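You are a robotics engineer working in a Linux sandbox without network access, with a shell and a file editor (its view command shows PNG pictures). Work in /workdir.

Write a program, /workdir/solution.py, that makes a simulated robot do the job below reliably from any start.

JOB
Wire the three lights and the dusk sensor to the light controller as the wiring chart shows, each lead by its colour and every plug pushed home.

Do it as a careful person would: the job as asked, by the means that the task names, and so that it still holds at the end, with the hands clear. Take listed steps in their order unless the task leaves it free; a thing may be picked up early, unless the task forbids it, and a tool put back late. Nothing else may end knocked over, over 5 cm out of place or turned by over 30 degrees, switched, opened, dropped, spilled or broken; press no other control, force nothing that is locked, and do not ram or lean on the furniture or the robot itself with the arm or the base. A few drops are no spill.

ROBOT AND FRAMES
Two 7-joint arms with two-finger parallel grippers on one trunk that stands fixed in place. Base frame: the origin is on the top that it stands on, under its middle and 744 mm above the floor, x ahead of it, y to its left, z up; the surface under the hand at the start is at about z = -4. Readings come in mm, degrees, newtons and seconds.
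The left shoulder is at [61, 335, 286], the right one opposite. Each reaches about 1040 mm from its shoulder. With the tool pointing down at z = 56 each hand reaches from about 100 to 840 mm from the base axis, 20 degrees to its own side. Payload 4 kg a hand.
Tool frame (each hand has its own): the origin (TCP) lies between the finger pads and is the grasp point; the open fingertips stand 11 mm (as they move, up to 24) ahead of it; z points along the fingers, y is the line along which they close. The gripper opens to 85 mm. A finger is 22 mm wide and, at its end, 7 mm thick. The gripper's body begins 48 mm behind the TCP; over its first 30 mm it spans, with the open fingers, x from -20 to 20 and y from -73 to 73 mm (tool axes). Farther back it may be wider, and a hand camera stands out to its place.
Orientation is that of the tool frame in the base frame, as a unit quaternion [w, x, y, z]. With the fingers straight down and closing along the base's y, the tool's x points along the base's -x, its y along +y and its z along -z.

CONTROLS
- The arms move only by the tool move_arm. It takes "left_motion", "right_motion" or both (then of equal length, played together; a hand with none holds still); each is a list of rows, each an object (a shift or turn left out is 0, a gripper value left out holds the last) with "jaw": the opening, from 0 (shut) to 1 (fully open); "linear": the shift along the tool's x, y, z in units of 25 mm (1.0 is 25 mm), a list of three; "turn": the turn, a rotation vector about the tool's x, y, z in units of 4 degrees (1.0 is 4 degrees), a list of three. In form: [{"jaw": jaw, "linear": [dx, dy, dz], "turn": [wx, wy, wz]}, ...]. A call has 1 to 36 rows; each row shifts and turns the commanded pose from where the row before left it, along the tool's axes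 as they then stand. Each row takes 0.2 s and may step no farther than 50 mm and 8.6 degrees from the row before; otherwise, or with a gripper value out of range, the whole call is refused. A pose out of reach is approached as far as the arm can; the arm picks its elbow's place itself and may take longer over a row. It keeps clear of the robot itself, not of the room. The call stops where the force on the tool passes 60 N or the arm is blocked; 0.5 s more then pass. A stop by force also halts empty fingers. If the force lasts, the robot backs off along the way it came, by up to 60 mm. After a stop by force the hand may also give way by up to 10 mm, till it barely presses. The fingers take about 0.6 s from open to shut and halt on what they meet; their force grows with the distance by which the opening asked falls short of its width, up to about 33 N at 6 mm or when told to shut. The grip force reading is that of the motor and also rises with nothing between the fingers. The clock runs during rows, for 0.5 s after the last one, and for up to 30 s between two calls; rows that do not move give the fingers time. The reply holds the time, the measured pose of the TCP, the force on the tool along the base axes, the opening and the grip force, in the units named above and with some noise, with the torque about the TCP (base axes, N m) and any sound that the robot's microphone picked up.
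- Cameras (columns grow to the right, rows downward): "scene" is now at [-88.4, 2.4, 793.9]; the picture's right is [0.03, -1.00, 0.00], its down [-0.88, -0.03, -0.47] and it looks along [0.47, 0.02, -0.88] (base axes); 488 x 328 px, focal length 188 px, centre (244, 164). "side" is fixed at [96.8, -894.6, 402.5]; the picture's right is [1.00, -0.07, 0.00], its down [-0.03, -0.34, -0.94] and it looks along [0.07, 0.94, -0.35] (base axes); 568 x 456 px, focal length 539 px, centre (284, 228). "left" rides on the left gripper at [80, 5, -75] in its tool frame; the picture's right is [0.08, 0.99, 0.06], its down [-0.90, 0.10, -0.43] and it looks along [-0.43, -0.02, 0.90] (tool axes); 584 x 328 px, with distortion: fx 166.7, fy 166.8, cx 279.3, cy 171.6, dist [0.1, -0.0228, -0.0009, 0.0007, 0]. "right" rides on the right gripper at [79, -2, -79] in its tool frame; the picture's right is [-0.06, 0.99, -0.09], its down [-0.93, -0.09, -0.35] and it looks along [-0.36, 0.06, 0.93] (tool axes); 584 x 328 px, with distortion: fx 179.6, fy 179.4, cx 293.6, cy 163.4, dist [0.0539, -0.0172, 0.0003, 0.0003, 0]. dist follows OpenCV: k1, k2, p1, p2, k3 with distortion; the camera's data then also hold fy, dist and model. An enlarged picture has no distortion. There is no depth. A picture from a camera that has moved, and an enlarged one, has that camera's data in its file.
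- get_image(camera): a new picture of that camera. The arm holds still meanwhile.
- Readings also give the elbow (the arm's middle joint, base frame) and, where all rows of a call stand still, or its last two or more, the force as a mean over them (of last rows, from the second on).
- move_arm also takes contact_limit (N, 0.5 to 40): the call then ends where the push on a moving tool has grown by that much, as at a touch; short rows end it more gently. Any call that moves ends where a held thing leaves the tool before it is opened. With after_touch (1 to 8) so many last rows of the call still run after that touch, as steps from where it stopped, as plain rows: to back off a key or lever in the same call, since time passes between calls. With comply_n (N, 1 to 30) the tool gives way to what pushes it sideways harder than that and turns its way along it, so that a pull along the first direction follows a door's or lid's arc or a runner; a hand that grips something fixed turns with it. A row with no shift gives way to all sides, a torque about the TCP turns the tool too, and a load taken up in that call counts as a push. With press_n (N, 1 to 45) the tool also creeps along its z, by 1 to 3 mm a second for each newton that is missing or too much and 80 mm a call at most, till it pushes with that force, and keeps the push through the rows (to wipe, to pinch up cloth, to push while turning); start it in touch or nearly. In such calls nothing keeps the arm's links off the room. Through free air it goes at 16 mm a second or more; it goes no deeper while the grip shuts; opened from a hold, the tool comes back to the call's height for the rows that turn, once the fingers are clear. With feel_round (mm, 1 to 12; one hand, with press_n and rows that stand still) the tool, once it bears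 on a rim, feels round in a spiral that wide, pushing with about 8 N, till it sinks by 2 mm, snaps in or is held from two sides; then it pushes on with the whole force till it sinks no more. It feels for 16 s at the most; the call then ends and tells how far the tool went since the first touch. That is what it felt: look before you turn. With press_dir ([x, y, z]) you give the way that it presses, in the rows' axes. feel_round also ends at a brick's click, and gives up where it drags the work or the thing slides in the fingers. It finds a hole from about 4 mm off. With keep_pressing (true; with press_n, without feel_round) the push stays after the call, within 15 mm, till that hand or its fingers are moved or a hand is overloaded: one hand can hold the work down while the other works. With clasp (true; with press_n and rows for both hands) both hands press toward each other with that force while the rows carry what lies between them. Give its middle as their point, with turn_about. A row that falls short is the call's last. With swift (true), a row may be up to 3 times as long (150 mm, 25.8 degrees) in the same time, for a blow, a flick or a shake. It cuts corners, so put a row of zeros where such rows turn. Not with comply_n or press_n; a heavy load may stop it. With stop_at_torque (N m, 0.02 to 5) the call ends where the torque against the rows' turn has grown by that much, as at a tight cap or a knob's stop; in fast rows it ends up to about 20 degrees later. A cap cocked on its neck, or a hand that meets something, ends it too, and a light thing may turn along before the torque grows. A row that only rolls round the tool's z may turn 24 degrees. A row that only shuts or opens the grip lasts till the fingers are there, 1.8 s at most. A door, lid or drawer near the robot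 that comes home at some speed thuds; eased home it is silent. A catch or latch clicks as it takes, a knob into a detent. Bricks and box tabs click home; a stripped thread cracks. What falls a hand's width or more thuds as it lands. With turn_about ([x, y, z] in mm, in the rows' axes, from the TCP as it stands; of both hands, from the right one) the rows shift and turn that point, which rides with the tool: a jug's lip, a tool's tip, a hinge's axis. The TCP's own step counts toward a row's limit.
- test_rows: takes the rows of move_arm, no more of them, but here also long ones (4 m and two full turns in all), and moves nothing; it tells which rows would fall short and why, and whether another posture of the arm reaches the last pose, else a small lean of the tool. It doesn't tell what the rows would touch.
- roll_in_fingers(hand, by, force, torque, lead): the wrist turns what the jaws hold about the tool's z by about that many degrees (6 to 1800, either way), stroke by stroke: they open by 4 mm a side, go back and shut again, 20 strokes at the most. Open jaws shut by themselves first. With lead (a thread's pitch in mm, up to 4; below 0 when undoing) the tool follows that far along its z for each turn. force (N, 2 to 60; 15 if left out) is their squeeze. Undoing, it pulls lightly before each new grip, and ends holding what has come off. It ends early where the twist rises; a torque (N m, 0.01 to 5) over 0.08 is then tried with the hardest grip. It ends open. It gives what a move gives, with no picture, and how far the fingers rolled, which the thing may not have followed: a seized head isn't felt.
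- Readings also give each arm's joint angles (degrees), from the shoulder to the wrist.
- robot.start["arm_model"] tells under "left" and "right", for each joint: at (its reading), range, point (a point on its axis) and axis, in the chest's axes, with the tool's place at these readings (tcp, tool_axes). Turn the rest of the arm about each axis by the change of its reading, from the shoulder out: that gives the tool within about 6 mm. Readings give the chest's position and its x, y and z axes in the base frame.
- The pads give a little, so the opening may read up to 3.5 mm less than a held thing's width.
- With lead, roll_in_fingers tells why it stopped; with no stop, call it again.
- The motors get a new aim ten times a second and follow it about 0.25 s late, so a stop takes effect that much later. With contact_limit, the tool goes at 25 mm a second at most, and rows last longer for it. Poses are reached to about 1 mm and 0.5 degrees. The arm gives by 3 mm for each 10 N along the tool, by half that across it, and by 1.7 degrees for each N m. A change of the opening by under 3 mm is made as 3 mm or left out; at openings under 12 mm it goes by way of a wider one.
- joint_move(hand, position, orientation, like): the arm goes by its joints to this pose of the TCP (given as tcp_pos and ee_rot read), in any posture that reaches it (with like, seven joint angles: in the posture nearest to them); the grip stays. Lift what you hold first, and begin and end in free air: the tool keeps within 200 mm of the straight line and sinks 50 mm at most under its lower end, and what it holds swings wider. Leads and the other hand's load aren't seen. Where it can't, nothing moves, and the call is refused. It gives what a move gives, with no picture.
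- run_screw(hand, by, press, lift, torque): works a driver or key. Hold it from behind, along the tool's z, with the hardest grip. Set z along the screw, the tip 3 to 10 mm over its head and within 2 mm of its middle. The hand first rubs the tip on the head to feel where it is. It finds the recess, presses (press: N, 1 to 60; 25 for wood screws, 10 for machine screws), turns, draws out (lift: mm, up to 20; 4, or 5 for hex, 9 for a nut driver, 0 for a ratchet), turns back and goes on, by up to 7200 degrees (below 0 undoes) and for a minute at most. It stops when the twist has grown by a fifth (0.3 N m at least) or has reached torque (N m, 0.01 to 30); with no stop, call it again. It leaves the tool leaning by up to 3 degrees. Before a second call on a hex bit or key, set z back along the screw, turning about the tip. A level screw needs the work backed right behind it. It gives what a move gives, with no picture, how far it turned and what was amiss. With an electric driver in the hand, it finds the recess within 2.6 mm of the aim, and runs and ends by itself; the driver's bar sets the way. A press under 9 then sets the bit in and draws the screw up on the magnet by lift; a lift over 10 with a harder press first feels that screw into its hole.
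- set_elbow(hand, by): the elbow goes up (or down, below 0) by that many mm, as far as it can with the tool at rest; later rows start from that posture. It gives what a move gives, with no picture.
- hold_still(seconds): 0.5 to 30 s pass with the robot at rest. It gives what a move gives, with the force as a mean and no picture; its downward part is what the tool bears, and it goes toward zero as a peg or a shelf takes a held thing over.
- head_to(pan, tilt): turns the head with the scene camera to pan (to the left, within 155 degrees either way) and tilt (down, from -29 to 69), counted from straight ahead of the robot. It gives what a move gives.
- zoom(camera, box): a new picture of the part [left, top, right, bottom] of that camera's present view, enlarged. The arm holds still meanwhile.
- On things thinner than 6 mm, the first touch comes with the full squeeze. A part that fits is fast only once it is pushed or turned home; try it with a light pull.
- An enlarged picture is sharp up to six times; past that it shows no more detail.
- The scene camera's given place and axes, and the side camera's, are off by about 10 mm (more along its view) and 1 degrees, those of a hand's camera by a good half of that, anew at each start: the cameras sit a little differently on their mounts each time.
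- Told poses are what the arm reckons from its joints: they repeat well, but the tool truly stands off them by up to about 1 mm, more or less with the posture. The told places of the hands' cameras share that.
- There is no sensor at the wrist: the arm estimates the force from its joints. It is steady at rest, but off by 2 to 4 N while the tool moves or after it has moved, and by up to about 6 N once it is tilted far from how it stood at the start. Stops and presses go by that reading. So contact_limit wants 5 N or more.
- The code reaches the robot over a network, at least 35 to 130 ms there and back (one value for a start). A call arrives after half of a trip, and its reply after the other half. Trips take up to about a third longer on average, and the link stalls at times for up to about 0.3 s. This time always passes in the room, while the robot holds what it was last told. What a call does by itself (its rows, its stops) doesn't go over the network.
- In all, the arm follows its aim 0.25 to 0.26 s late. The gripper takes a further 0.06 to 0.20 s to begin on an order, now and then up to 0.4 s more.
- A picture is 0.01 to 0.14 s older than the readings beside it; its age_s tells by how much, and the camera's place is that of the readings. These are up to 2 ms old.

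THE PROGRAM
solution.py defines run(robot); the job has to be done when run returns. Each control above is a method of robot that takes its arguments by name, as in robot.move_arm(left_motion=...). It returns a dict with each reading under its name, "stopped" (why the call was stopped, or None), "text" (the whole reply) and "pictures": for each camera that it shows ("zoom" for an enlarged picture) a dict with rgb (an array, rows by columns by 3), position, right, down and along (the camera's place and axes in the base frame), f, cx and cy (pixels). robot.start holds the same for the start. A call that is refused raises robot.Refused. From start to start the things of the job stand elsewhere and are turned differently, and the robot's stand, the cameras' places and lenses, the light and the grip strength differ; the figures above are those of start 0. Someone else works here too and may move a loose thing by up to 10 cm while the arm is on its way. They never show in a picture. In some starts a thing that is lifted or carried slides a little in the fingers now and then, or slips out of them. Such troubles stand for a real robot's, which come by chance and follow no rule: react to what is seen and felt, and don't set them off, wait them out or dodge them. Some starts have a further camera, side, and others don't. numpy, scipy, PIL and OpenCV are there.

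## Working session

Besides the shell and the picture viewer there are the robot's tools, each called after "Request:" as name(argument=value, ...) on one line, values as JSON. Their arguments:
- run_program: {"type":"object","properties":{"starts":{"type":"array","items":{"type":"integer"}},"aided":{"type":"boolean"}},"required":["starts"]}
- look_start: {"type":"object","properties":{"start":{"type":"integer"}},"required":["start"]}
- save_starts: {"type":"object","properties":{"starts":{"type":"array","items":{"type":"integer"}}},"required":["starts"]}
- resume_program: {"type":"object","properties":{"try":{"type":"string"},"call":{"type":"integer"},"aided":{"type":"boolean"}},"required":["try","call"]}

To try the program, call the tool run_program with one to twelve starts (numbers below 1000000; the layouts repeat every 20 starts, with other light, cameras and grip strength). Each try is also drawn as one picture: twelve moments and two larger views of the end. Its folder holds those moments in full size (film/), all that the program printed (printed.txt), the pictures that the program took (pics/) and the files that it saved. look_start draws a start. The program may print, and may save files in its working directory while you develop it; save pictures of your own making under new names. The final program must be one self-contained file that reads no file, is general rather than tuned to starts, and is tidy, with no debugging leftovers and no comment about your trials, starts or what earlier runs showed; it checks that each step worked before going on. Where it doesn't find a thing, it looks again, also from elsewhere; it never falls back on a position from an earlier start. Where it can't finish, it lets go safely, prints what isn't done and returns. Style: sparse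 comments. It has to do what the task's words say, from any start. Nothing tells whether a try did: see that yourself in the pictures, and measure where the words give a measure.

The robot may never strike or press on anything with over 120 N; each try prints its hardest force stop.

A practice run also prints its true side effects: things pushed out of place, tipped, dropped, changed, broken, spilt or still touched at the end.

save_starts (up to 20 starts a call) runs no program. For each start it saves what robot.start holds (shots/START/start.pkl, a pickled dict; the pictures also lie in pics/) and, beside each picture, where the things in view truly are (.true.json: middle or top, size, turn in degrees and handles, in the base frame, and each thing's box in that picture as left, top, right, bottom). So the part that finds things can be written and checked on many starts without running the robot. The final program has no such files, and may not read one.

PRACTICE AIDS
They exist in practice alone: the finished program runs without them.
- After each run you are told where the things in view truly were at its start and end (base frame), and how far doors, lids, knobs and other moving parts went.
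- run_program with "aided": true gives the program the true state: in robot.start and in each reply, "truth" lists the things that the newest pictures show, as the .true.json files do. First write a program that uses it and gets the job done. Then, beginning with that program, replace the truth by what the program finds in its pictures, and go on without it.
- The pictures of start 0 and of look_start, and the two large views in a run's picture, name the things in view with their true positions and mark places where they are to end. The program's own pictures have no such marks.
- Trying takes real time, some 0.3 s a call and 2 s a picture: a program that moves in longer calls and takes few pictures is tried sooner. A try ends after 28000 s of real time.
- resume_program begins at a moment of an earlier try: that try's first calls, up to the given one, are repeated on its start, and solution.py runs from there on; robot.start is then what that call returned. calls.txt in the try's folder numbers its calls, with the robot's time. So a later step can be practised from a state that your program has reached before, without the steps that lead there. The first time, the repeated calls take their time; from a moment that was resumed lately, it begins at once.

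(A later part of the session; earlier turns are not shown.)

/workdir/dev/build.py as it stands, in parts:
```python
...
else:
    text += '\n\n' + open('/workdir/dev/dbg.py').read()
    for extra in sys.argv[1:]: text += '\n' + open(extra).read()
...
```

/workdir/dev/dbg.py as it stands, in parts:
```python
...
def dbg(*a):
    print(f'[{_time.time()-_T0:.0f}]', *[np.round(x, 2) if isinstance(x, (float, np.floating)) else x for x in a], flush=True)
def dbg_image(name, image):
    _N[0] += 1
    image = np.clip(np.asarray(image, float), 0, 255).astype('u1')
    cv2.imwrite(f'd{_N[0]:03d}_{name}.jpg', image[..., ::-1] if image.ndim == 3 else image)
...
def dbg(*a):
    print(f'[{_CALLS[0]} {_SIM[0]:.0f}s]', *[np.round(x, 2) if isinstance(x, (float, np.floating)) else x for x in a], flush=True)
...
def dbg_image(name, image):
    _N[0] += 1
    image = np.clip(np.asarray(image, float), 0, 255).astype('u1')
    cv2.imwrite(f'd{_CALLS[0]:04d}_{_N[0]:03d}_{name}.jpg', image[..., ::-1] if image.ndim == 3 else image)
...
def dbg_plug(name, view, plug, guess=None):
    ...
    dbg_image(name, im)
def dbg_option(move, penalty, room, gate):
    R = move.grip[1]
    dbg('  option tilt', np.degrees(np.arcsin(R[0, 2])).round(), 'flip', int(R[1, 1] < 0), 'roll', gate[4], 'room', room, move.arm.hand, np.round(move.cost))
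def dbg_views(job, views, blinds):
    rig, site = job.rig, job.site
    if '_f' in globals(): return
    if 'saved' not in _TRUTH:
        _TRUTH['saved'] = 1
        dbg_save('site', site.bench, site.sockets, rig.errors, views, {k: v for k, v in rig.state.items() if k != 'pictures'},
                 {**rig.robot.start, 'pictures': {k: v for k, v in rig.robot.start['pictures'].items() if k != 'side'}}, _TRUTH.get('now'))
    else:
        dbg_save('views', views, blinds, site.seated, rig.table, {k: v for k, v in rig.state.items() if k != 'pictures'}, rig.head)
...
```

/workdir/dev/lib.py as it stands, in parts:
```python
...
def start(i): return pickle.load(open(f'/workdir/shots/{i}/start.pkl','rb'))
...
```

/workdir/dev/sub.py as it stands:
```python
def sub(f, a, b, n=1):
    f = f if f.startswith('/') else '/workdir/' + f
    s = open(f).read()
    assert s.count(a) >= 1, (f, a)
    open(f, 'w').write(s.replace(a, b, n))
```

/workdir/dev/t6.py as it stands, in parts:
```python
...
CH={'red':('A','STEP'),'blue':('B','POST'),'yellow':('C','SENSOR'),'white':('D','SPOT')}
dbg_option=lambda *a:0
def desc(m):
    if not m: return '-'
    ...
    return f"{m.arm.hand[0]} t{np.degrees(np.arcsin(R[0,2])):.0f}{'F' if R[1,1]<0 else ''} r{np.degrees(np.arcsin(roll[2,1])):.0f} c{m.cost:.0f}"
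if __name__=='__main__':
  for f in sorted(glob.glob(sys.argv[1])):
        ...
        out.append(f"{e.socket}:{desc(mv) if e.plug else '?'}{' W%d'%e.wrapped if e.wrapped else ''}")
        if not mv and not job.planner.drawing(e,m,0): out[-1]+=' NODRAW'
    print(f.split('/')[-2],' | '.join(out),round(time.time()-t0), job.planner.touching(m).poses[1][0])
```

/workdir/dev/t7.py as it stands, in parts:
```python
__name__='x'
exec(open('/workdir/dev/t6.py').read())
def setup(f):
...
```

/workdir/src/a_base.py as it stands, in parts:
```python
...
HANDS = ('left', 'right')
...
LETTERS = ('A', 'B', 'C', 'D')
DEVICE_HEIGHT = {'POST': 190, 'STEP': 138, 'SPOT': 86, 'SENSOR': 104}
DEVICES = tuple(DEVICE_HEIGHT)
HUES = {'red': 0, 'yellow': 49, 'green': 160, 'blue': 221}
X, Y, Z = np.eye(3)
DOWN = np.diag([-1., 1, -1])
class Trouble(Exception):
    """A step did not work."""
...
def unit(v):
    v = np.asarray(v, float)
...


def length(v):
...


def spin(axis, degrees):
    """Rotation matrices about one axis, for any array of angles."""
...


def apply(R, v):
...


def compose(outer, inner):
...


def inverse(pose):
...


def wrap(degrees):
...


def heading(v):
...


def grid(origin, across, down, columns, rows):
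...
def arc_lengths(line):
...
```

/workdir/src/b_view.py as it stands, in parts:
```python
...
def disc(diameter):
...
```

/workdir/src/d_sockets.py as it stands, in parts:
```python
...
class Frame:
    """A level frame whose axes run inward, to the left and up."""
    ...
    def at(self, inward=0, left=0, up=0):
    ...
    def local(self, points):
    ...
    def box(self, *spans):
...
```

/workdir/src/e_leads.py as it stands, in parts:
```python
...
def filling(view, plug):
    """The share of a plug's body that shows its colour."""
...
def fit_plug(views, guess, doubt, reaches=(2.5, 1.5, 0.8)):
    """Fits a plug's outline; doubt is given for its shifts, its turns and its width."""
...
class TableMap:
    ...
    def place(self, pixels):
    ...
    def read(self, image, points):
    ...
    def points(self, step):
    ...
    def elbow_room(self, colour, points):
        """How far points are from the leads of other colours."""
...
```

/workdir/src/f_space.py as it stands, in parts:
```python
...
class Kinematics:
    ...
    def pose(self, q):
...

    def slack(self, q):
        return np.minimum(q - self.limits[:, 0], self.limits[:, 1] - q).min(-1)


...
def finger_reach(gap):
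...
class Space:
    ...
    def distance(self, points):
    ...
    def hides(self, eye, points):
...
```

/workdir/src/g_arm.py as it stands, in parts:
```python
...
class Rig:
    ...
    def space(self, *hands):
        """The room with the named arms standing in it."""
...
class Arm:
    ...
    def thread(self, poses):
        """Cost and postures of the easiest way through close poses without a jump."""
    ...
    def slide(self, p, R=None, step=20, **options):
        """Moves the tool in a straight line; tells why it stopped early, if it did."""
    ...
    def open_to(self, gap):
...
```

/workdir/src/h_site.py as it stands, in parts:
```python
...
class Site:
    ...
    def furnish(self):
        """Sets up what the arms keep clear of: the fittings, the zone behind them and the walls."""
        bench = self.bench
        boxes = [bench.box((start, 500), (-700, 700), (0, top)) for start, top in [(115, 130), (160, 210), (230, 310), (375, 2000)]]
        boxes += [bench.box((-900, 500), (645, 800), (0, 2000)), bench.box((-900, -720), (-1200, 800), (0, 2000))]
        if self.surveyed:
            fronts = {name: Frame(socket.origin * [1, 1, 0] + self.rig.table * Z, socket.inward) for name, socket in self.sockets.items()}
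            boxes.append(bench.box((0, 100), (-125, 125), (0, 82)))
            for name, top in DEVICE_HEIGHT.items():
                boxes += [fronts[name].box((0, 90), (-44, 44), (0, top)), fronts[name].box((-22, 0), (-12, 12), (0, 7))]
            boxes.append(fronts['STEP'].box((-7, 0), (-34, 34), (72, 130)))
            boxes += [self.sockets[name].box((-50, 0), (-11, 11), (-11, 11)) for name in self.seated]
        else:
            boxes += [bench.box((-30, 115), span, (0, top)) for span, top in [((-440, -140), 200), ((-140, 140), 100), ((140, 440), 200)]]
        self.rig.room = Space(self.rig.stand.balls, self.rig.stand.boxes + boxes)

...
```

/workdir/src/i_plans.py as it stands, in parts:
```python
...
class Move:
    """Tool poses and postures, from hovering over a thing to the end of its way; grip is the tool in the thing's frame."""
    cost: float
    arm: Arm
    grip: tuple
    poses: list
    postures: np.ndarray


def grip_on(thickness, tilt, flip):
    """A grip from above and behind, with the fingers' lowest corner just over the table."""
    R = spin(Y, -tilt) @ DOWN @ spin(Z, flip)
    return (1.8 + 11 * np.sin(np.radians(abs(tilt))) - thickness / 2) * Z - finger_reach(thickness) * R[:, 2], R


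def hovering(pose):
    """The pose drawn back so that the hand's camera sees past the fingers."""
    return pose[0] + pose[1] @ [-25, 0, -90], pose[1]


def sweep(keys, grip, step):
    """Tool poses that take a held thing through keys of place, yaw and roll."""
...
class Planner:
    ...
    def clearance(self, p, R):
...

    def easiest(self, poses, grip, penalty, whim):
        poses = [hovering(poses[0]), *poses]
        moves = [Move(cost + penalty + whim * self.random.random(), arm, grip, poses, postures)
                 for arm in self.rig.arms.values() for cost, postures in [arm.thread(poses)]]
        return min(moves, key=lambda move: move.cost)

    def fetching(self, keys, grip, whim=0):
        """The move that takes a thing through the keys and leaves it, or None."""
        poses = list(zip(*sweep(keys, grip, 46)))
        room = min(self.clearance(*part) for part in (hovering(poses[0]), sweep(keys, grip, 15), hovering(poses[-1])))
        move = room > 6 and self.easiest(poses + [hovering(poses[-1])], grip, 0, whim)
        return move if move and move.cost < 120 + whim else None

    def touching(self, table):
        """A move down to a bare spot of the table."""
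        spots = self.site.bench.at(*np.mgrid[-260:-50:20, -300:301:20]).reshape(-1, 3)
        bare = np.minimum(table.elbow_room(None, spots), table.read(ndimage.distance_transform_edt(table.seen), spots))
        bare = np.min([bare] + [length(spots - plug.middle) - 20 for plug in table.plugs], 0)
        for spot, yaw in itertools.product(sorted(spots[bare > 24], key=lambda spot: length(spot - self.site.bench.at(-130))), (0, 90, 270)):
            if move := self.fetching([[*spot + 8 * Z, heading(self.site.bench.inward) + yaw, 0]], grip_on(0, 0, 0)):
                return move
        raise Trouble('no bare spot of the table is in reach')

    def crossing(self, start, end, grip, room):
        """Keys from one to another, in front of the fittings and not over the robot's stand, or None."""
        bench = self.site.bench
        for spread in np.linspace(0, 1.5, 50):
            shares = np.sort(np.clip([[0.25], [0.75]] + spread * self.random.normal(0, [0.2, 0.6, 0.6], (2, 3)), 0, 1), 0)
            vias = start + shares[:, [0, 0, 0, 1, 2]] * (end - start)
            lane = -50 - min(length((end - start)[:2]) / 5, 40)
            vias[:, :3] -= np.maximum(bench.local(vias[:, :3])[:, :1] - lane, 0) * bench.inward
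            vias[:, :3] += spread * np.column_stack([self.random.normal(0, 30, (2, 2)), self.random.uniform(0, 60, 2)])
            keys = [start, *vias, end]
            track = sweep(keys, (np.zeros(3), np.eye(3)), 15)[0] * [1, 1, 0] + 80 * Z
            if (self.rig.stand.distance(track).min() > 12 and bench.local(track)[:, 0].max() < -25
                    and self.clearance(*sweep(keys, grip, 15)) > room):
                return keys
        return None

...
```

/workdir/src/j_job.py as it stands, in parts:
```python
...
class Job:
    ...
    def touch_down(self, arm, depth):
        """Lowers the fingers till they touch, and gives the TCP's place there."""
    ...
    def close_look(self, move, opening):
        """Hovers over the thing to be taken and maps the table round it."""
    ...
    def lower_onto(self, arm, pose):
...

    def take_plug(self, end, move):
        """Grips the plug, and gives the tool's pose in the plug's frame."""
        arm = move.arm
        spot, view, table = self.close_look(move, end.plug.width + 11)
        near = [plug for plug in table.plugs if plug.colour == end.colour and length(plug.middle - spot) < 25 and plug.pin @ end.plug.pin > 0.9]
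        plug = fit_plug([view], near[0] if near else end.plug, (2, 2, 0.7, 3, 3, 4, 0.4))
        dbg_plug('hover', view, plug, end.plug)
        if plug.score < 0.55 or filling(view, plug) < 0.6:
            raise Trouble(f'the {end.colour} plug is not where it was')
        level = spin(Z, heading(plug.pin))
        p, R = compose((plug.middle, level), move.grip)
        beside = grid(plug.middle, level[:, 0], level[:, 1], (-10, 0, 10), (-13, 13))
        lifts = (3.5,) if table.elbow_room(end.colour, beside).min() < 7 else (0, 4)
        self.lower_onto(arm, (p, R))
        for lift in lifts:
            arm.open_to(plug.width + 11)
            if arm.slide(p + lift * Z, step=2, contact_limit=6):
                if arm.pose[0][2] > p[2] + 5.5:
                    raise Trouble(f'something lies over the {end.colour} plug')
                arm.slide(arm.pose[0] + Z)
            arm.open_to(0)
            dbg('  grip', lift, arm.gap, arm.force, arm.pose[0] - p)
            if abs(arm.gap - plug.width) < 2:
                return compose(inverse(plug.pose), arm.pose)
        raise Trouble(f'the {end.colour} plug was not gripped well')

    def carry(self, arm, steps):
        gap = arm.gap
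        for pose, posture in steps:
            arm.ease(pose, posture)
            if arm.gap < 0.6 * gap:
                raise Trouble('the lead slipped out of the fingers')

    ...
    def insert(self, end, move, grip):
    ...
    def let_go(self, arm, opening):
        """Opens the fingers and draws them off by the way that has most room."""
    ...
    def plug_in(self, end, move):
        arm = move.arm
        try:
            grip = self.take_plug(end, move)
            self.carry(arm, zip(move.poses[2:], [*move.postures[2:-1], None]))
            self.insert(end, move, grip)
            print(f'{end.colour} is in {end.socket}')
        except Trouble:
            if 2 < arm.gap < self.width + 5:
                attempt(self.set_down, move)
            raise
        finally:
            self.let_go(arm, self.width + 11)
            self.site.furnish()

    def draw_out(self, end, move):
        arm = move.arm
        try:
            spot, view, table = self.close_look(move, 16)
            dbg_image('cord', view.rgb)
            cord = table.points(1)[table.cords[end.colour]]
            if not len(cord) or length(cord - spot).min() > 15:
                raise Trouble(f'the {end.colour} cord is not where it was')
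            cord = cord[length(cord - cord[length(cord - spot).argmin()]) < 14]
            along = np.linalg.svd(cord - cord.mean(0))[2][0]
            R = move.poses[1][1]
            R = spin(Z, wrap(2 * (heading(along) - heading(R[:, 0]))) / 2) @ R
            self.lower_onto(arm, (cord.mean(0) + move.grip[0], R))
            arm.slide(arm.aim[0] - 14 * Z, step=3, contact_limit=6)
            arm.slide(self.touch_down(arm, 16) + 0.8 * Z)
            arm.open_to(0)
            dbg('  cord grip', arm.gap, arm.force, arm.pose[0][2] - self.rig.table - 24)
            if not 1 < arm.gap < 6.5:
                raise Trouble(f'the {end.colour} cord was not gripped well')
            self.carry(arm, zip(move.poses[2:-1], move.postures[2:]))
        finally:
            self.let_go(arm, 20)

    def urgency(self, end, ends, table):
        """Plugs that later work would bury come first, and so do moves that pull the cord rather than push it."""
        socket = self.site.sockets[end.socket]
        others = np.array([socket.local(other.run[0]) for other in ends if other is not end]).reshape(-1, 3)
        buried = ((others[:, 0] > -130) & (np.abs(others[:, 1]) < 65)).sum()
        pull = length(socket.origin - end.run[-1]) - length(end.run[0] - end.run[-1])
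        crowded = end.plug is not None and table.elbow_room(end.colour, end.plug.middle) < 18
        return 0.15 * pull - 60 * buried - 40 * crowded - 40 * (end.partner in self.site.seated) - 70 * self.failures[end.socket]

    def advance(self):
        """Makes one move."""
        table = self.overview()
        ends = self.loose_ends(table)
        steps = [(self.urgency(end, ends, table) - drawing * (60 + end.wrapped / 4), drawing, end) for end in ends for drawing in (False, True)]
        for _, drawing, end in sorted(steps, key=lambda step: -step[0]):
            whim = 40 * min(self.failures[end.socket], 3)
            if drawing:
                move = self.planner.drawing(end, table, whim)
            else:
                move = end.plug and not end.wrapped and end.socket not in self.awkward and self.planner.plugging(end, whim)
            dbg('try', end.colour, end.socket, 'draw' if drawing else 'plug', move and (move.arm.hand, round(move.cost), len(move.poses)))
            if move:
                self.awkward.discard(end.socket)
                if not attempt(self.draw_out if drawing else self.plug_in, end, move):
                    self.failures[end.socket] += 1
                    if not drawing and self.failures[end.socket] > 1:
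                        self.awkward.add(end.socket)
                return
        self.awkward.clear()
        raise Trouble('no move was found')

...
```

View /workdir/dev/m.png

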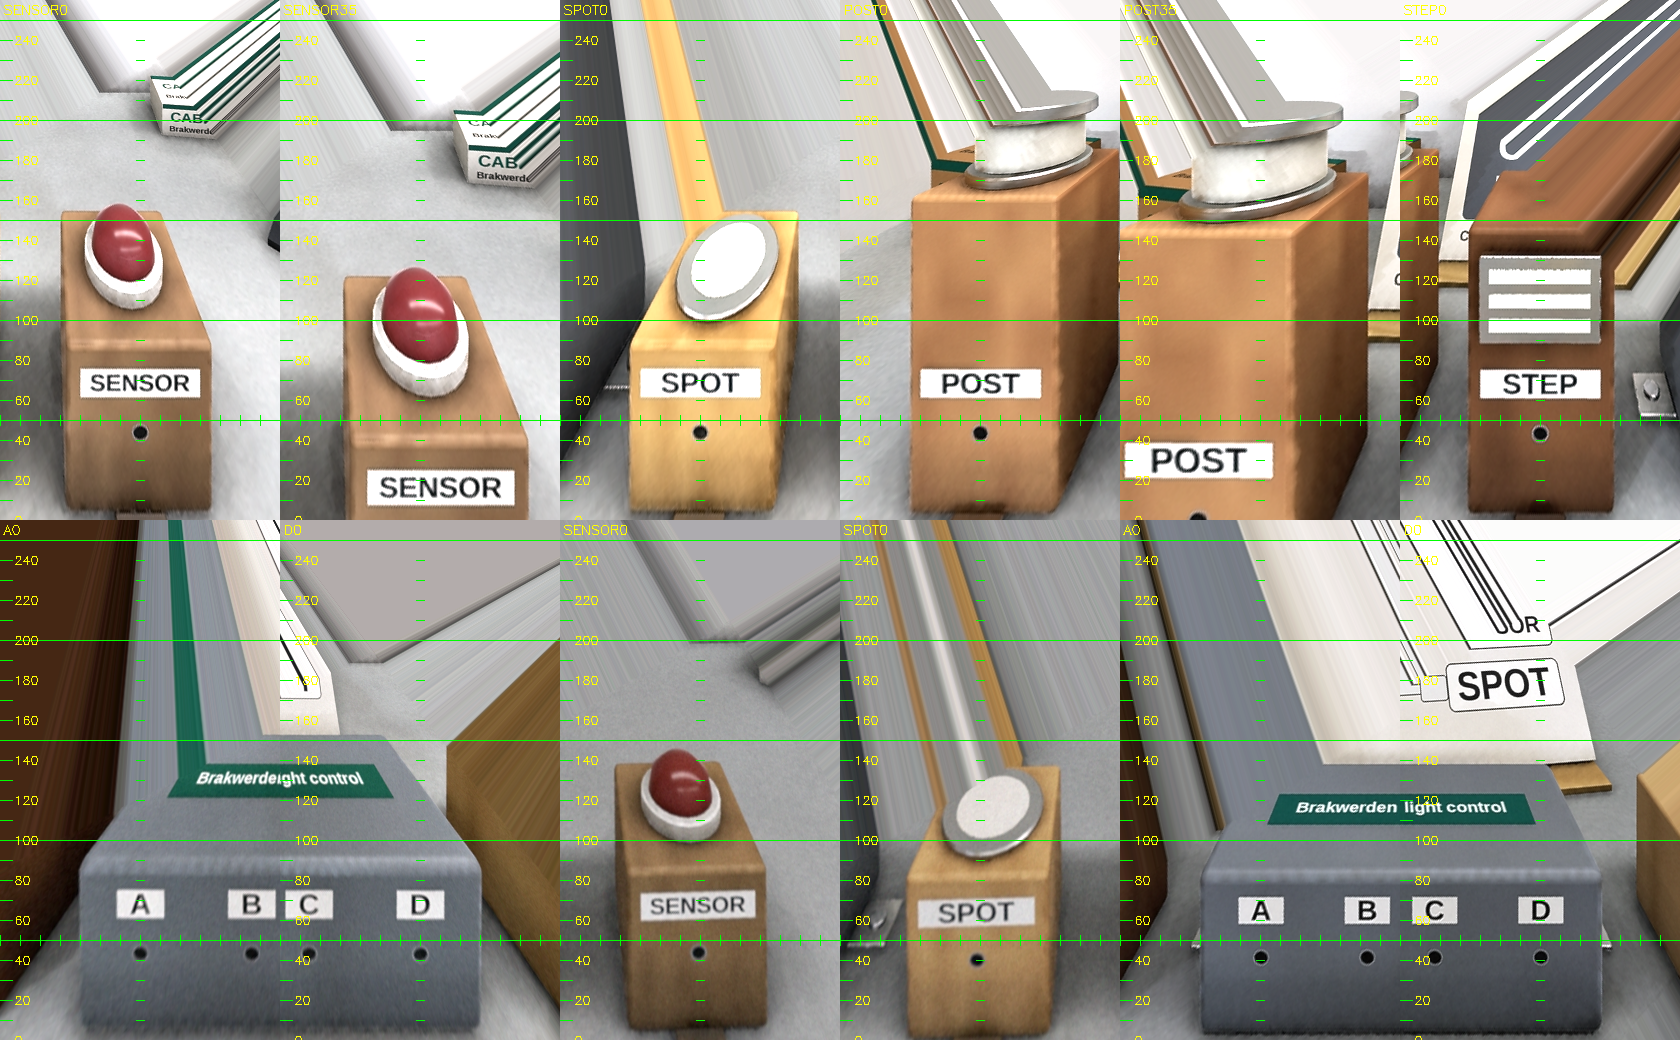

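```bash
cd /workdir && python3 - <<'EOF'
import sys; sys.path.insert(0,'dev')
from sub import sub
sub('src/a_base.py', '''DEVICE_HEIGHT = {'POST': 190, 'STEP': 138, 'SPOT': 86, 'SENSOR': 104}
DEVICES = tuple(DEVICE_HEIGHT)
''', '''# Each device's height over its socket, and the spans of its lamp or dome: inward, to the left and up.
SHAPES = {'POST': (122, (2, 76), (-36, 36), (120, 176)), 'STEP': (100, (-7, 0), (-33, 33), (38, 90)),
          'SPOT': (45, (4, 72), (-32, 32), (40, 52)), 'SENSOR': (45, (11, 62), (-24, 24), (40, 78))}
DEVICES = tuple(SHAPES)
''')
s=open('src/h_site.py').read()
i=s.index("            fronts = {name: Frame(socket.origin"); j=s.index("            boxes += [self.sockets[name].box((-50")
s=s[:i]+'''            boxes.append(bench.box((0, 100), (-120, 120), (0, bench.local(self.sockets['A'].origin)[2] + 45)))
            for name, (top, *lamp) in SHAPES.items():
                socket = self.sockets[name]
                _, left, up = bench.local(socket.origin)
                boxes += [socket.box((0, 82), (-40, 40), (-up, top)), socket.box(*lamp), bench.box((-22, 0), (left - 12, left + 12), (0, 6))]
'''+s[j:]
s=s.replace("((-440, -140), 200), ((-140, 140), 100), ((140, 440), 200)","((-440, -140), 215), ((-140, 140), 100), ((140, 440), 215)")
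open('src/h_site.py','w').write(s)
sub('src/f_space.py','''    def slack(self, q):''','''    def spans(self, p, R):
        """Whether the wrist is neither too near the shoulder nor too far from it in all these poses."""
        stretch = length(p - length(self.points[7] - self.points[5]) * R[..., 2] - self.points[1])
        return 290 < stretch.min() and stretch.max() < 718

    def slack(self, q):''')
s=open('src/i_plans.py').read()
i=s.index('def grip_on'); j=s.index('def hovering')
s=s[:i]+'''def grip_on(thickness, tilt, flip, lean=0):
    """A grip from above, tilted back and leaning aside, with the fingers' lowest corner just over the table."""
    R = spin(X, lean) @ spin(Y, -tilt) @ DOWN @ spin(Z, flip)
    corner = np.abs(R[2, :2]) @ [11, thickness / 2 + 11]
    return (1.6 + corner - thickness / 2) * Z - finger_reach(thickness) * R[:, 2], R


'''+s[j:]
i=s.index('    def easiest'); j=s.index('    def touching')
s=s[:i]+'''    def fetching(self, keys, grip, whim=0):
        """The move that takes a thing through the keys and leaves it, or None."""
        ends = sweep(keys[:1], grip, 15), sweep(keys[-1:], grip, 15)
        parts = *ends, *map(hovering, ends), sweep(keys, grip, 15)
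        arms = [arm for arm in self.rig.arms.values() if all(arm.kin.spans(*part) for part in parts)]
        if not arms or any(self.clearance(*part) < 3 for part in parts):
            return None
        poses = list(zip(*sweep(keys, grip, 46)))
        poses = [hovering(poses[0]), *poses, hovering(poses[-1])]
        move = min((Move(arm, grip, poses, *arm.thread(poses)) for arm in arms), key=lambda move: move.cost + whim * self.random.random())
        return move if move.cost < 130 + whim else None

'''+s[j:]
s=s.replace('''    cost: float
    arm: Arm
    grip: tuple
    poses: list
    postures: np.ndarray
''','''    arm: Arm
    grip: tuple
    poses: list
    cost: float
    postures: np.ndarray
    plug: Plug = None
''')
i=s.index('    def crossing')
s=s[:i]+'''    def crossings(self, arm, start, end, grip, room, anchor):
        """Yields keys from one to another that stay in front of the fittings, off the stand and within the cord's reach."""
        bench = self.site.bench
        lane = -50 - min(length((end - start)[:2]) / 5, 40)
        for spread in np.minimum(np.linspace(0, 4, 160), 1):
            shares = np.sort(np.clip([[0.25], [0.75]] + spread * self.random.normal(0, [0.25, 0.7, 0.7], (2, 3)), 0, 1), 0)
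            vias = start + shares[:, [0, 0, 0, 1, 2]] * (end - start)
            vias[:, :3] -= np.maximum(bench.local(vias[:, :3])[:, :1] - lane, 0) * bench.inward
            vias += spread * self.random.normal(0, [35, 35, 0, 10, 10], (2, 5))
            vias[:, 2] += 220 * spread * self.random.random() * self.random.uniform(0.3, 1, 2)
            keys = [start, *vias, end]
            p, R = sweep(keys, grip, 15)
            track = compose((p, R), inverse(grip))[0]
            if (arm.kin.spans(p, R) and bench.local(track)[:, 0].max() < max(bench.local(start[:3])[0] + 1, -25)
                    and (anchor is None or length(track - anchor).max() < max(length(track[0] - anchor) + 5, 420))
                    and self.rig.stand.distance(track * [1, 1, 0] + 80 * Z).min() > 12 and self.clearance(p, R) > room):
                yield keys

    def plugging(self, end, whim):
        """A move that takes a plug to just in front of its socket, or None."""
        plug, socket, partner = end.plug, self.site.sockets[end.socket], self.site.seated.get(end.partner)
        # The plug is turned the way that leaves the cord in an open loop.
        outward = 90 * np.sign(-socket.local(self.site.sockets[end.partner].origin)[1])
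        last_yaw = heading(socket.inward)
        first = np.array([*plug.middle, last_yaw + outward + wrap(heading(plug.pin) - last_yaw - outward), 0])
        lifted = first + [0, 0, 45, 0, 0]
        options = []
        for tilt, flip, lean in itertools.product((25, 14, 34, 4), (0, 180), (0, -8, 8)):
            grip = grip_on(plug.width, tilt, flip, lean)
            rise = sweep([first, lifted], grip, 46)
            below = min(self.clearance(*rise), self.clearance(*hovering(rise)))
            arms = [arm for arm in self.rig.arms.values() if below > 2 and arm.kin.spans(*rise) and arm.kin.spans(*hovering(rise))]
            for roll in range(-60, 61, 15) if arms else ():
                seat, gate = (np.array([*socket.at(-back), last_yaw, roll - lean]) for back in (plug.width, 1.6 * plug.width + 9))
                over = gate + [*spin(socket.inward, roll) @ (32 * Z), 0, 0]
                entry = sweep([over, gate, seat, over], grip, 20)
                room = min(below, self.clearance(*entry))
                penalty = abs(tilt - 25) + flip / 6 + 0.6 * abs(roll) + 5 * abs(lean) + 12 * max(5 - room, 0)
                options += [(penalty + whim * self.random.random(), arm, grip, room, [over, gate, seat])
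                            for arm in arms if room > 0.5 and arm.kin.spans(*entry)]
        best, tries = None, 0
        for penalty, arm, grip, room, entry in sorted(options, key=lambda option: option[0]):
            if tries > 16 or best and best.cost < penalty + 25 + 10 * tries:
                break
            if all(np.isfinite(arm.thread(list(zip(*sweep(keys, grip, 46))))[0]) for keys in (entry, [first, lifted])):
                tries += 1
                for keys in itertools.islice(self.crossings(arm, lifted, entry[0], grip, min(room - 0.1, 8), partner and partner.tail), 3):
                    poses = list(zip(*sweep([first, *keys, *entry[1:]], grip, 46)))
                    poses.insert(0, hovering(poses[0]))
                    cost, postures = arm.thread(poses)
                    if cost + penalty < (best.cost if best else np.inf):
                        best = Move(arm, grip, poses[:-1], cost + penalty, postures[:-1], plug)
                        break
        return best

    def drawing(self, end, table, whim):
        """A move that takes the lead by its cord or by a plug and draws this end into the open, or None."""
        bench, run, arc = self.site.bench, end.run.copy(), arc_lengths(end.run)
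        anchored = end.partner in self.site.seated
        along = unit(np.gradient(run, axis=0))
        free = ndimage.minimum_filter1d(table.elbow_room(end.colour, run), 7)
        free = np.min([free] + [length(run - plug.middle) - 28 for plug in table.plugs], 0)
        plain = ndimage.minimum_filter1d(table.read(cv2.dilate(table.cords[end.colour].astype('u1'), disc(7)), run), 7) > 0
        spots = np.flatnonzero(plain & (free > 7) & (arc < arc[-1] - 130 * anchored))[::4]
        handles = {k: plug for k in (0, len(run) - 1) for plug in table.plugs if length((plug.tail - run[k])[:2]) < 8}
        for k, plug in handles.items():
            run[k], free[k] = plug.middle, table.elbow_room(end.colour, plug.middle)
        spots = [k for k in [*spots, *handles] if arc[k] >= 1.1 * end.wrapped]
        k, turn, far = np.array(list(itertools.product(spots, range(-180, 180, 30), (60, 110, 170, 240, 320))), int).reshape(-1, 3).T
        goals = run[k] + far[:, None] * apply(spin(Z, turn), along[k])
        # The plug follows the cord's run until the cord is straight.
        bend = np.maximum(k - 25, 0)
        gain = length(goals - run[bend]) - (arc[k] - arc[bend])
        on_run = run[np.minimum(np.searchsorted(arc, gain), len(run) - 1)]
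        plugs = np.where((gain < arc[bend])[:, None], on_run, goals + arc[k, None] * unit(run[bend] - goals))
        worth = (np.where(gain < 1.2 * end.wrapped, 0.5 * (gain - 1.2 * end.wrapped) - 150, self.openness(plugs))
                 + np.minimum(table.elbow_room(end.colour, plugs), 25) + 5 * np.minimum(free[k], 18)
                 - 0.12 * far - 0.1 * arc[k] - 0.15 * np.abs(turn) * (k > 0) + whim * self.random.random(len(k)))
        inward, left, _ = bench.local(goals).T
        allowed = (inward < -55) & (inward > -330) & (np.abs(left) < 480) & (gain > 35) & ((k == 0) | (np.abs(turn) <= 120))
        if anchored:
            allowed &= length(goals - run[-1]) < arc[-1] - arc[k] - 30
        grips, tries = {}, Counter()
        for i in [i for i in np.argsort(-worth) if allowed[i]]:
            plug = handles.get(k[i])
            first = np.array([*run[k[i]], heading(plug.pin if plug else along[k[i]]), 0])
            if k[i] not in grips:
                grips[k[i]] = self.grips_at(first, plug)
            tries[k[i]] += 1
            swing = turn[i] / 2 if k[i] else 0
            keys = [first, first + [0, 0, 28, 0, 0], *[[*goals[i] + up * Z, first[3] + swing, 0] for up in (28, 12)]]
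            for grip in grips[k[i]] if tries[k[i]] < 12 else ():
                if move := self.fetching(keys, grip, whim):
                    dbg('draw', end.colour, end.socket, 'at', arc[k[i]], bool(plug), bench.local(run[k[i]]), 'turn', turn[i], 'far', far[i], 'worth', worth[i], 'free', free[k[i]], 'plug to', bench.local(plugs[i]), dbg_move(move))
                    return replace(move, plug=plug)
        return None

    def openness(self, places):
        """How well places on the table are seen and reached by both arms; zero at best."""
        rig = self.rig
        lacks = [140 - rig.stand.distance(places + 80 * Z), 1.6 * (self.site.bench.local(places)[:, 0] + 100),
                 0.5 * (320 - cdist(places, rig.posts[:2]).min(1)), 30 * rig.space(*HANDS).hides(rig.head.position, places)]
        return -np.maximum(lacks, 0).sum(0)

    def grips_at(self, key, plug):
        """A few grips by which an arm can lift a plug, or the cord, from a place."""
        shapes = itertools.product(*([(0, 15, -15, 30), (0, 180), (0, -8, 8, -16, 16, -24, 24)] if plug else [(0,), (0, 180), (0, -6, 6)]))
        grips = []
        for shape in sorted(shapes, key=lambda shape: abs(shape[0]) + 2 * abs(shape[2])):
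            grip = grip_on(plug.width if plug else 6, *shape)
            rise = sweep([key, key + [0, 0, 28, 0, 0]], grip, 46)
            if len(grips) < 4 and abs(shape[0]) + 2 * abs(shape[2]) < 50 and self.clearance(*rise) >= 3:
                if any(np.isfinite(arm.thread(list(zip(*rise)))[0]) for arm in self.rig.arms.values()):
                    grips.append(grip)
        return grips
'''
open('src/i_plans.py','w').write(s)
s=open('dev/dbg.py').read()
i=s.index('def dbg_option'); j=s.index('def dbg_views')
s=s[:i]+'''def dbg_move(m):
    if not m: return '-'
    R = m.grip[1]; roll = compose(m.poses[-1], inverse(m.grip))[1]
    return f"{m.arm.hand[0]} t{np.degrees(np.arcsin(R[0,2])):.0f}{'F' if R[1,1]<0 else ''} l{np.degrees(np.arcsin(R[2,1]*np.sign(R[1,1]))):.0f} r{np.degrees(np.arcsin(roll[2,1])):.0f} c{m.cost:.0f} n{len(m.poses)} h{max(p[2] for p, _ in m.poses[1:-1]):.0f}"
'''+s[j:]
open('dev/dbg.py','w').write(s)
f='src/j_job.py'
sub(f,"move and (move.arm.hand, round(move.cost), len(move.poses)))","dbg_move(move))")
s=open(f).read()
i=s.index('    def take_plug'); j=s.index('    def carry')
s=s[:i]+'''    def take_plug(self, move):
        """Grips the plug, and gives the tool's pose in the plug's frame."""
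        arm, colour = move.arm, move.plug.colour
        spot, view, table = self.close_look(move, move.plug.width + 11)
        near = [plug for plug in table.plugs if plug.colour == colour and length(plug.middle - spot) < 25 and plug.pin @ move.plug.pin > 0.9]
        plug = fit_plug([view], near[0] if near else move.plug, (2, 2, 0.7, 3, 3, 4, 0.4))
        dbg_plug('hover', view, plug, move.plug)
        if plug.score < 0.55 or filling(view, plug) < 0.6:
            raise Trouble(f'the {colour} plug is not where it was')
        level = spin(Z, heading(plug.pin))
        p, R = compose((plug.middle, level), move.grip)
        beside = grid(plug.middle, level[:, 0], level[:, 1], (-10, 0, 10), (-13, 13))
        lifts = (3,) if table.elbow_room(colour, beside).min() < 7 else (0, 3.5)
        self.lower_onto(arm, (p, R))
        for lift in lifts:
            arm.open_to(plug.width + 11)
            if arm.slide(p + lift * Z, step=2, contact_limit=6):
                if arm.pose[0][2] > p[2] + 5.5:
                    raise Trouble(f'something lies over the {colour} plug')
                arm.slide(arm.pose[0] + Z)
            arm.open_to(0)
            dbg('  grip', lift, arm.gap, arm.force, arm.pose[0] - p)
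            if -2 < arm.gap - plug.width < 2 + 8 * abs(R[2, 1]):
                return compose(inverse(plug.pose), arm.pose)
        raise Trouble(f'the {colour} plug was not gripped well')

    def take_cord(self, move, colour):
        arm, R = move.arm, move.poses[1][1]
        spot, view, table = self.close_look(move, 16)
        dbg_image('cord', view.rgb)
        cord = table.points(1)[table.cords[colour]]
        if not len(cord) or length(cord - spot).min() > 15:
            raise Trouble(f'the {colour} cord is not where it was')
        cord = cord[length(cord - cord[length(cord - spot).argmin()]) < 14]
        along = np.linalg.svd(cord - cord.mean(0))[2][0]
        swing = spin(Z, wrap(2 * (heading(along) - heading(R[:, 0]))) / 2)
        self.lower_onto(arm, (cord.mean(0) + swing @ (move.poses[1][0] - spot), swing @ R))
        arm.slide(arm.aim[0] - 14 * Z, step=3, contact_limit=6)
        arm.slide(self.touch_down(arm, 16) + 0.8 * Z)
        arm.open_to(0)
        dbg('  cord grip', arm.gap, arm.force, arm.pose[0][2] - self.rig.table - 24)
        if not 1 < arm.gap < 6.5:
            raise Trouble(f'the {colour} cord was not gripped well')

'''+s[j:]
s=s.replace('self.take_plug(end, move)','self.take_plug(move)')
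i=s.index('    def draw_out'); j=s.index('    def urgency')
s=s[:i]+'''    def draw_out(self, end, move):
        try:
            if move.plug:
                self.take_plug(move)
            else:
                self.take_cord(move, end.colour)
            self.carry(move.arm, zip(move.poses[2:-2], move.postures[2:]))
            move.arm.slide(move.poses[-2][0] - 6 * Z, step=4, contact_limit=7)
        finally:
            self.let_go(move.arm, self.width + 11)

'''+s[j:]
open(f,'w').write(s)
sub('dev/t6.py','if __name__','desc=dbg_move\nif __name__')
sub('dev/t6.py',"if not mv and not job.planner.drawing(e,m,0): out[-1]+=' NODRAW'","if not mv: d=job.planner.drawing(e,m,0); out[-1]+=f'({\"P\" if d.plug else \"C\"} {desc(d)[:12]})' if d else ' NODRAW'")
sub('dev/t6.py','dbg_option=lambda *a:0','dbg=lambda *a:0')
EOF
python3 dev/t6.py 'runs/01[01]*/*site.pkl'; python3 dev/build.py
```

```text
010_start200 A:r t25 l8 r-8 c56 n12 h89 | STEP:-(P l t0 l0 r0 c) | POST:r t25 l0 r15 c46 n11 h85 | B:l t25 l-8 r8 c104 n15 h90 | C:r t25 l0 r-15 c55 n15 h85 | SENSOR:-(C l t0 l0 r0 c) | D:l t25 l0 r0 c22 n13 h87 | SPOT:l t25 l0 r-15 c59 n11 h85 4 [175.6 -19.   30.1]
010_start216 STEP:l t25 l0 r0 c22 n11 h91 | A:?(C l t0 l0 r0 c) | POST:-(C l t0F l-6 r0) | B:?(C l t0 l6 r-0 ) | C:l t14 l8 r-8 c86 n13 h92 | SENSOR:?(C l t0 l0 r0 c) | D:l t4F l-0 r0 c134 n15 h89 | SPOT:-(C l t0 l-6 r0 ) 3 [ 211.3 -185.8   30.1]
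011_start201 A:-(P r t0 l24 r0 ) | STEP:?(P r t0 l24 r0 ) | B:?(C r t0F l-0 r0) | POST:?(C r t0 l-6 r0 ) | SENSOR:l t4 l-8 r-7 c169 n15 h88 | C:?(C r t0 l0 r0 c) | SPOT:r t25 l0 r0 c22 n11 h89 | D:-(C r t0 l0 r0 c) 3 [176.8 168.1  29.1]
011_start205 STEP:r t34 l0 r15 c64 n12 h84 | A:l t25 l0 r15 c38 n12 h99 | POST:- W257(C l t0 l0 r0 c) | B:- W241(C r t0 l0 r0 c) | SENSOR:l t25 l0 r-30 c96 n14 h77 | C:r t34 l0 r0 c65 n17 h96 | D:l t25 l0 r0 c19 n12 h85 | SPOT:-(C r t0 l6 r-0 ) 4 [162.6  36.   27.6]
011_start207 A:r t14 l0 r15 c79 n15 h87 | STEP:l t25 l0 r-15 c50 n8 h89 | B:-(P r t-15F l-8 ) | POST:l t25 l0 r0 c39 n17 h98 | SENSOR:r t14 l0 r-45 c86 n12 h74 | C:l t14 l0 r-30 c67 n15 h82 | SPOT:r t25F l-0 r15 c112 n15 h87 | D:-(P l t0 l-24 r-) 3 [241.9 336.9  30.1]
011_start209 A:-(C r t0 l-6 r0 ) | STEP:?(C r t0 l6 r-0 ) | POST:-(P r t15 l0 r0 ) | B:-(C l t0F l6 r-0) | SENSOR:l t14 l0 r0 c52 n11 h91 | C:-(P l t-15F l0 r) | SPOT:l t25 l0 r0 c35 n12 h91 | D:-(C l t0 l0 r0 c) 3 [146.   87.6  31.6]
011_start211 A:l t14F l8 r-8 c148 n15 h91 | STEP:r t25 l-8 r8 c68 n11 h93 | POST:?(C l t0F l-0 r0) | B:?(C l t0 l6 r-0 ) | C:l t25 l0 r0 c32 n15 h88 | SENSOR:l t14 l-8 r-22 c211 n12 h81 | D:l t25 l0 r-15 c34 n13 h86 | SPOT:?(C l t0 l0 r0 c) 3 [ 184.9 -174.6   25.6]
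011_start213 A:r t14 l0 r0 c47 n11 h85 | STEP:?(C r t0 l-6 r0 ) | B:r t34 l0 r15 c54 n15 h101 | POST:?(C r t0F l-6 r0) | SENSOR:l t14 l0 r0 c40 n11 h86 | C:?(C r t0F l-6 r0) | SPOT:-(P l t0 l24 r0 ) | D:r t34 l8 r7 c126 n14 h93 3 [223.7 215.8  27.1]
011_start214 A:r t14 l0 r0 c64 n13 h89 | STEP:l t25 l0 r-15 c57 n11 h87 | B:r t14 l-8 r8 c106 n20 h138 | POST:l t25 l0 r0 c53 n15 h90 | SENSOR:r t4 l8 r-23 c142 n23 h210 | C:r t25 l0 r30 c84 n11 h82 | SPOT:-(P l t-15 l-8 r) | D:-(P l t-15 l-8 r) 4 [180.9 235.5  28.1]
011_start217 STEP:-(P r t0 l-16 r0) | A:?(C l t0F l6 r-0) | POST:- W284 NODRAW | B:? W196(P r t-15 l0 r0) | C:l t34 l0 r0 c57 n16 h114 | SENSOR:-(C r t0 l0 r0 c) | D:l t14 l0 r-15 c41 n14 h122 | SPOT:?(C l t0 l0 r0 c) 3 [ 100.6 -167.7   32.6]
011_start218 A:r t25 l0 r0 c29 n11 h83 | STEP:?(C r t0 l0 r0 c) | B:l t25 l0 r15 c72 n18 h173 | POST:r t25 l0 r45 c144 n14 h148 | SENSOR:l t25 l0 r-15 c53 n12 h82 | C:r t25 l0 r-15 c51 n18 h232 | SPOT:l t25 l0 r0 c41 n11 h84 | D:-(C r t0 l6 r-0 ) 4 [163.2  86.5  25.6]
1830 lines
```

Request:
run_program(starts=[220,202,203], aided=true)

```text
start 220: the program ran to its end; ended at 831 s after 580 calls; force stops 0; side effects: none; picture: runs/012_start220/film.png
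truly, at the start (base frame, mm): red lead middle [292.0, 96.0, -1.0]; red plug middle [318.0, 360.0, 4.0], turned -79.0 degrees; red plug middle [274.0, -171.0, 4.0], turned 34.0 degrees; blue lead middle [200.0, -148.0, 0.0]; blue plug middle [273.0, 108.0, 4.0], turned -119.0 degrees; blue plug middle [176.0, -417.0, 4.0], turned -130.0 degrees; yellow lead middle [109.0, -29.0, -1.0]; yellow plug middle [55.0, 204.0, 4.0], turned -73.0 degrees; yellow plug middle [132.0, -288.0, 4.0], turned -105.0 degrees; white lead middle [234.0, -74.0, -1.0]; white plug middle [222.0, 199.0, 4.0], turned -84.0 degrees; white plug middle [246.0, -346.0, 4.0], turned -83.0 degrees; wiring chart middle [562.0, 34.0, 122.0], turned -85.0 degrees; tie carton middle [661.0, -525.0, 20.0], turned -92.0 degrees
truly, at the end (base frame, mm): red lead middle [184.0, 100.0, 12.0]; red plug middle [316.0, 165.0, 34.0], turned 26.0 degrees; red plug middle [319.0, 39.0, 34.0], turned 96.0 degrees; blue lead middle [227.0, 92.0, 8.0]; blue plug middle [312.0, 285.0, 33.0], turned 86.0 degrees; blue plug middle [320.0, -10.0, 34.0], turned 110.0 degrees; yellow lead middle [204.0, -201.0, 9.0]; yellow plug middle [321.0, -60.0, 34.0], turned -84.0 degrees; yellow plug middle [329.0, -355.0, 34.0], turned 97.0 degrees; white lead middle [185.0, -167.0, 8.0]; white plug middle [323.0, -109.0, 33.0], turned -3.0 degrees; white plug middle [326.0, -235.0, 34.0], turned 98.0 degrees
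SEATED 8 calls 578

start 202: the program ran to its end; ended at 1066 s after 831 calls; force stops 0; side effects: none; picture: runs/012_start202/film.png
truly, at the start (base frame, mm): red lead middle [320.0, 200.0, -2.0]; red plug middle [335.0, 469.0, 3.0], turned -48.0 degrees; red plug middle [234.0, -51.0, 4.0], turned -118.0 degrees; blue lead middle [147.0, 43.0, -2.0]; blue plug middle [135.0, 284.0, 3.0], turned -90.0 degrees; blue plug middle [104.0, -197.0, 3.0], turned -90.0 degrees; yellow lead middle [146.0, 115.0, -1.0]; yellow plug middle [168.0, 373.0, 3.0], turned -102.0 degrees; yellow plug middle [177.0, -127.0, 4.0], turned -39.0 degrees; white lead middle [252.0, 25.0, -1.0]; white plug middle [246.0, 275.0, 3.0], turned -49.0 degrees; white plug middle [281.0, -238.0, 3.0], turned -126.0 degrees; lamp carton middle [653.0, 651.0, 38.0], turned -144.0 degrees; wiring chart middle [603.0, 176.0, 126.0], turned -95.0 degrees
truly, at the end (base frame, mm): red lead middle [263.0, 222.0, 18.0]; red plug middle [348.0, 344.0, 38.0], turned 83.0 degrees; red plug middle [337.0, 229.0, 38.0], turned 67.0 degrees; blue lead middle [265.0, 268.0, 22.0]; blue plug middle [358.0, 463.0, 38.0], turned 87.0 degrees; blue plug middle [331.0, 172.0, 38.0], turned -95.0 degrees; yellow lead middle [309.0, 159.0, 62.0]; yellow plug middle [326.0, 117.0, 38.0], turned -95.0 degrees; yellow plug middle [245.0, 105.0, 14.0], turned 173.0 degrees; white lead middle [280.0, 33.0, 15.0]; white plug middle [322.0, 61.0, 37.0], turned 32.0 degrees; white plug middle [312.0, -55.0, 38.0], turned 85.0 degrees
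SEATED 7 calls 830

start 203: the program ran to its end; ended at 2137 s after 1928 calls; force stops 0; side effects: none; picture: runs/012_start203/film.png
truly, at the start (base frame, mm): red lead middle [172.0, 111.0, 0.0]; red plug middle [218.0, 343.0, 6.0], turned 138.0 degrees; red plug middle [158.0, -142.0, 5.0], turned -12.0 degrees; blue lead middle [227.0, 32.0, 2.0]; blue plug middle [134.0, 285.0, 5.0], turned -61.0 degrees; blue plug middle [299.0, -230.0, 5.0], turned -180.0 degrees; yellow lead middle [251.0, 79.0, 0.0]; yellow plug middle [258.0, 351.0, 5.0], turned -112.0 degrees; yellow plug middle [213.0, -190.0, 5.0], turned -103.0 degrees; white lead middle [225.0, -81.0, 1.0]; white plug middle [211.0, 192.0, 5.0], turned -87.0 degrees; white plug middle [241.0, -353.0, 5.0], turned -93.0 degrees; wiring chart middle [572.0, 46.0, 133.0], turned -86.0 degrees; tie carton middle [646.0, -487.0, 22.0], turned -54.0 degrees
truly, at the end (base frame, mm): red lead middle [262.0, -26.0, 37.0]; red plug middle [301.0, 91.0, 10.0], turned 178.0 degrees; red plug middle [315.0, 54.0, 36.0], turned -121.0 degrees; blue lead middle [220.0, 109.0, 27.0]; blue plug middle [298.0, 297.0, 35.0], turned 94.0 degrees; blue plug middle [319.0, 4.0, 35.0], turned 106.0 degrees; yellow lead middle [300.0, 82.0, 89.0]; yellow plug middle [322.0, -45.0, 36.0], turned -89.0 degrees; yellow plug middle [430.0, 167.0, 19.0], turned -84.0 degrees; white lead middle [253.0, -75.0, 29.0]; white plug middle [327.0, -96.0, 36.0], turned -85.0 degrees; white plug middle [335.0, -221.0, 35.0], turned 158.0 degrees
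SEATED 6 calls 1927
```

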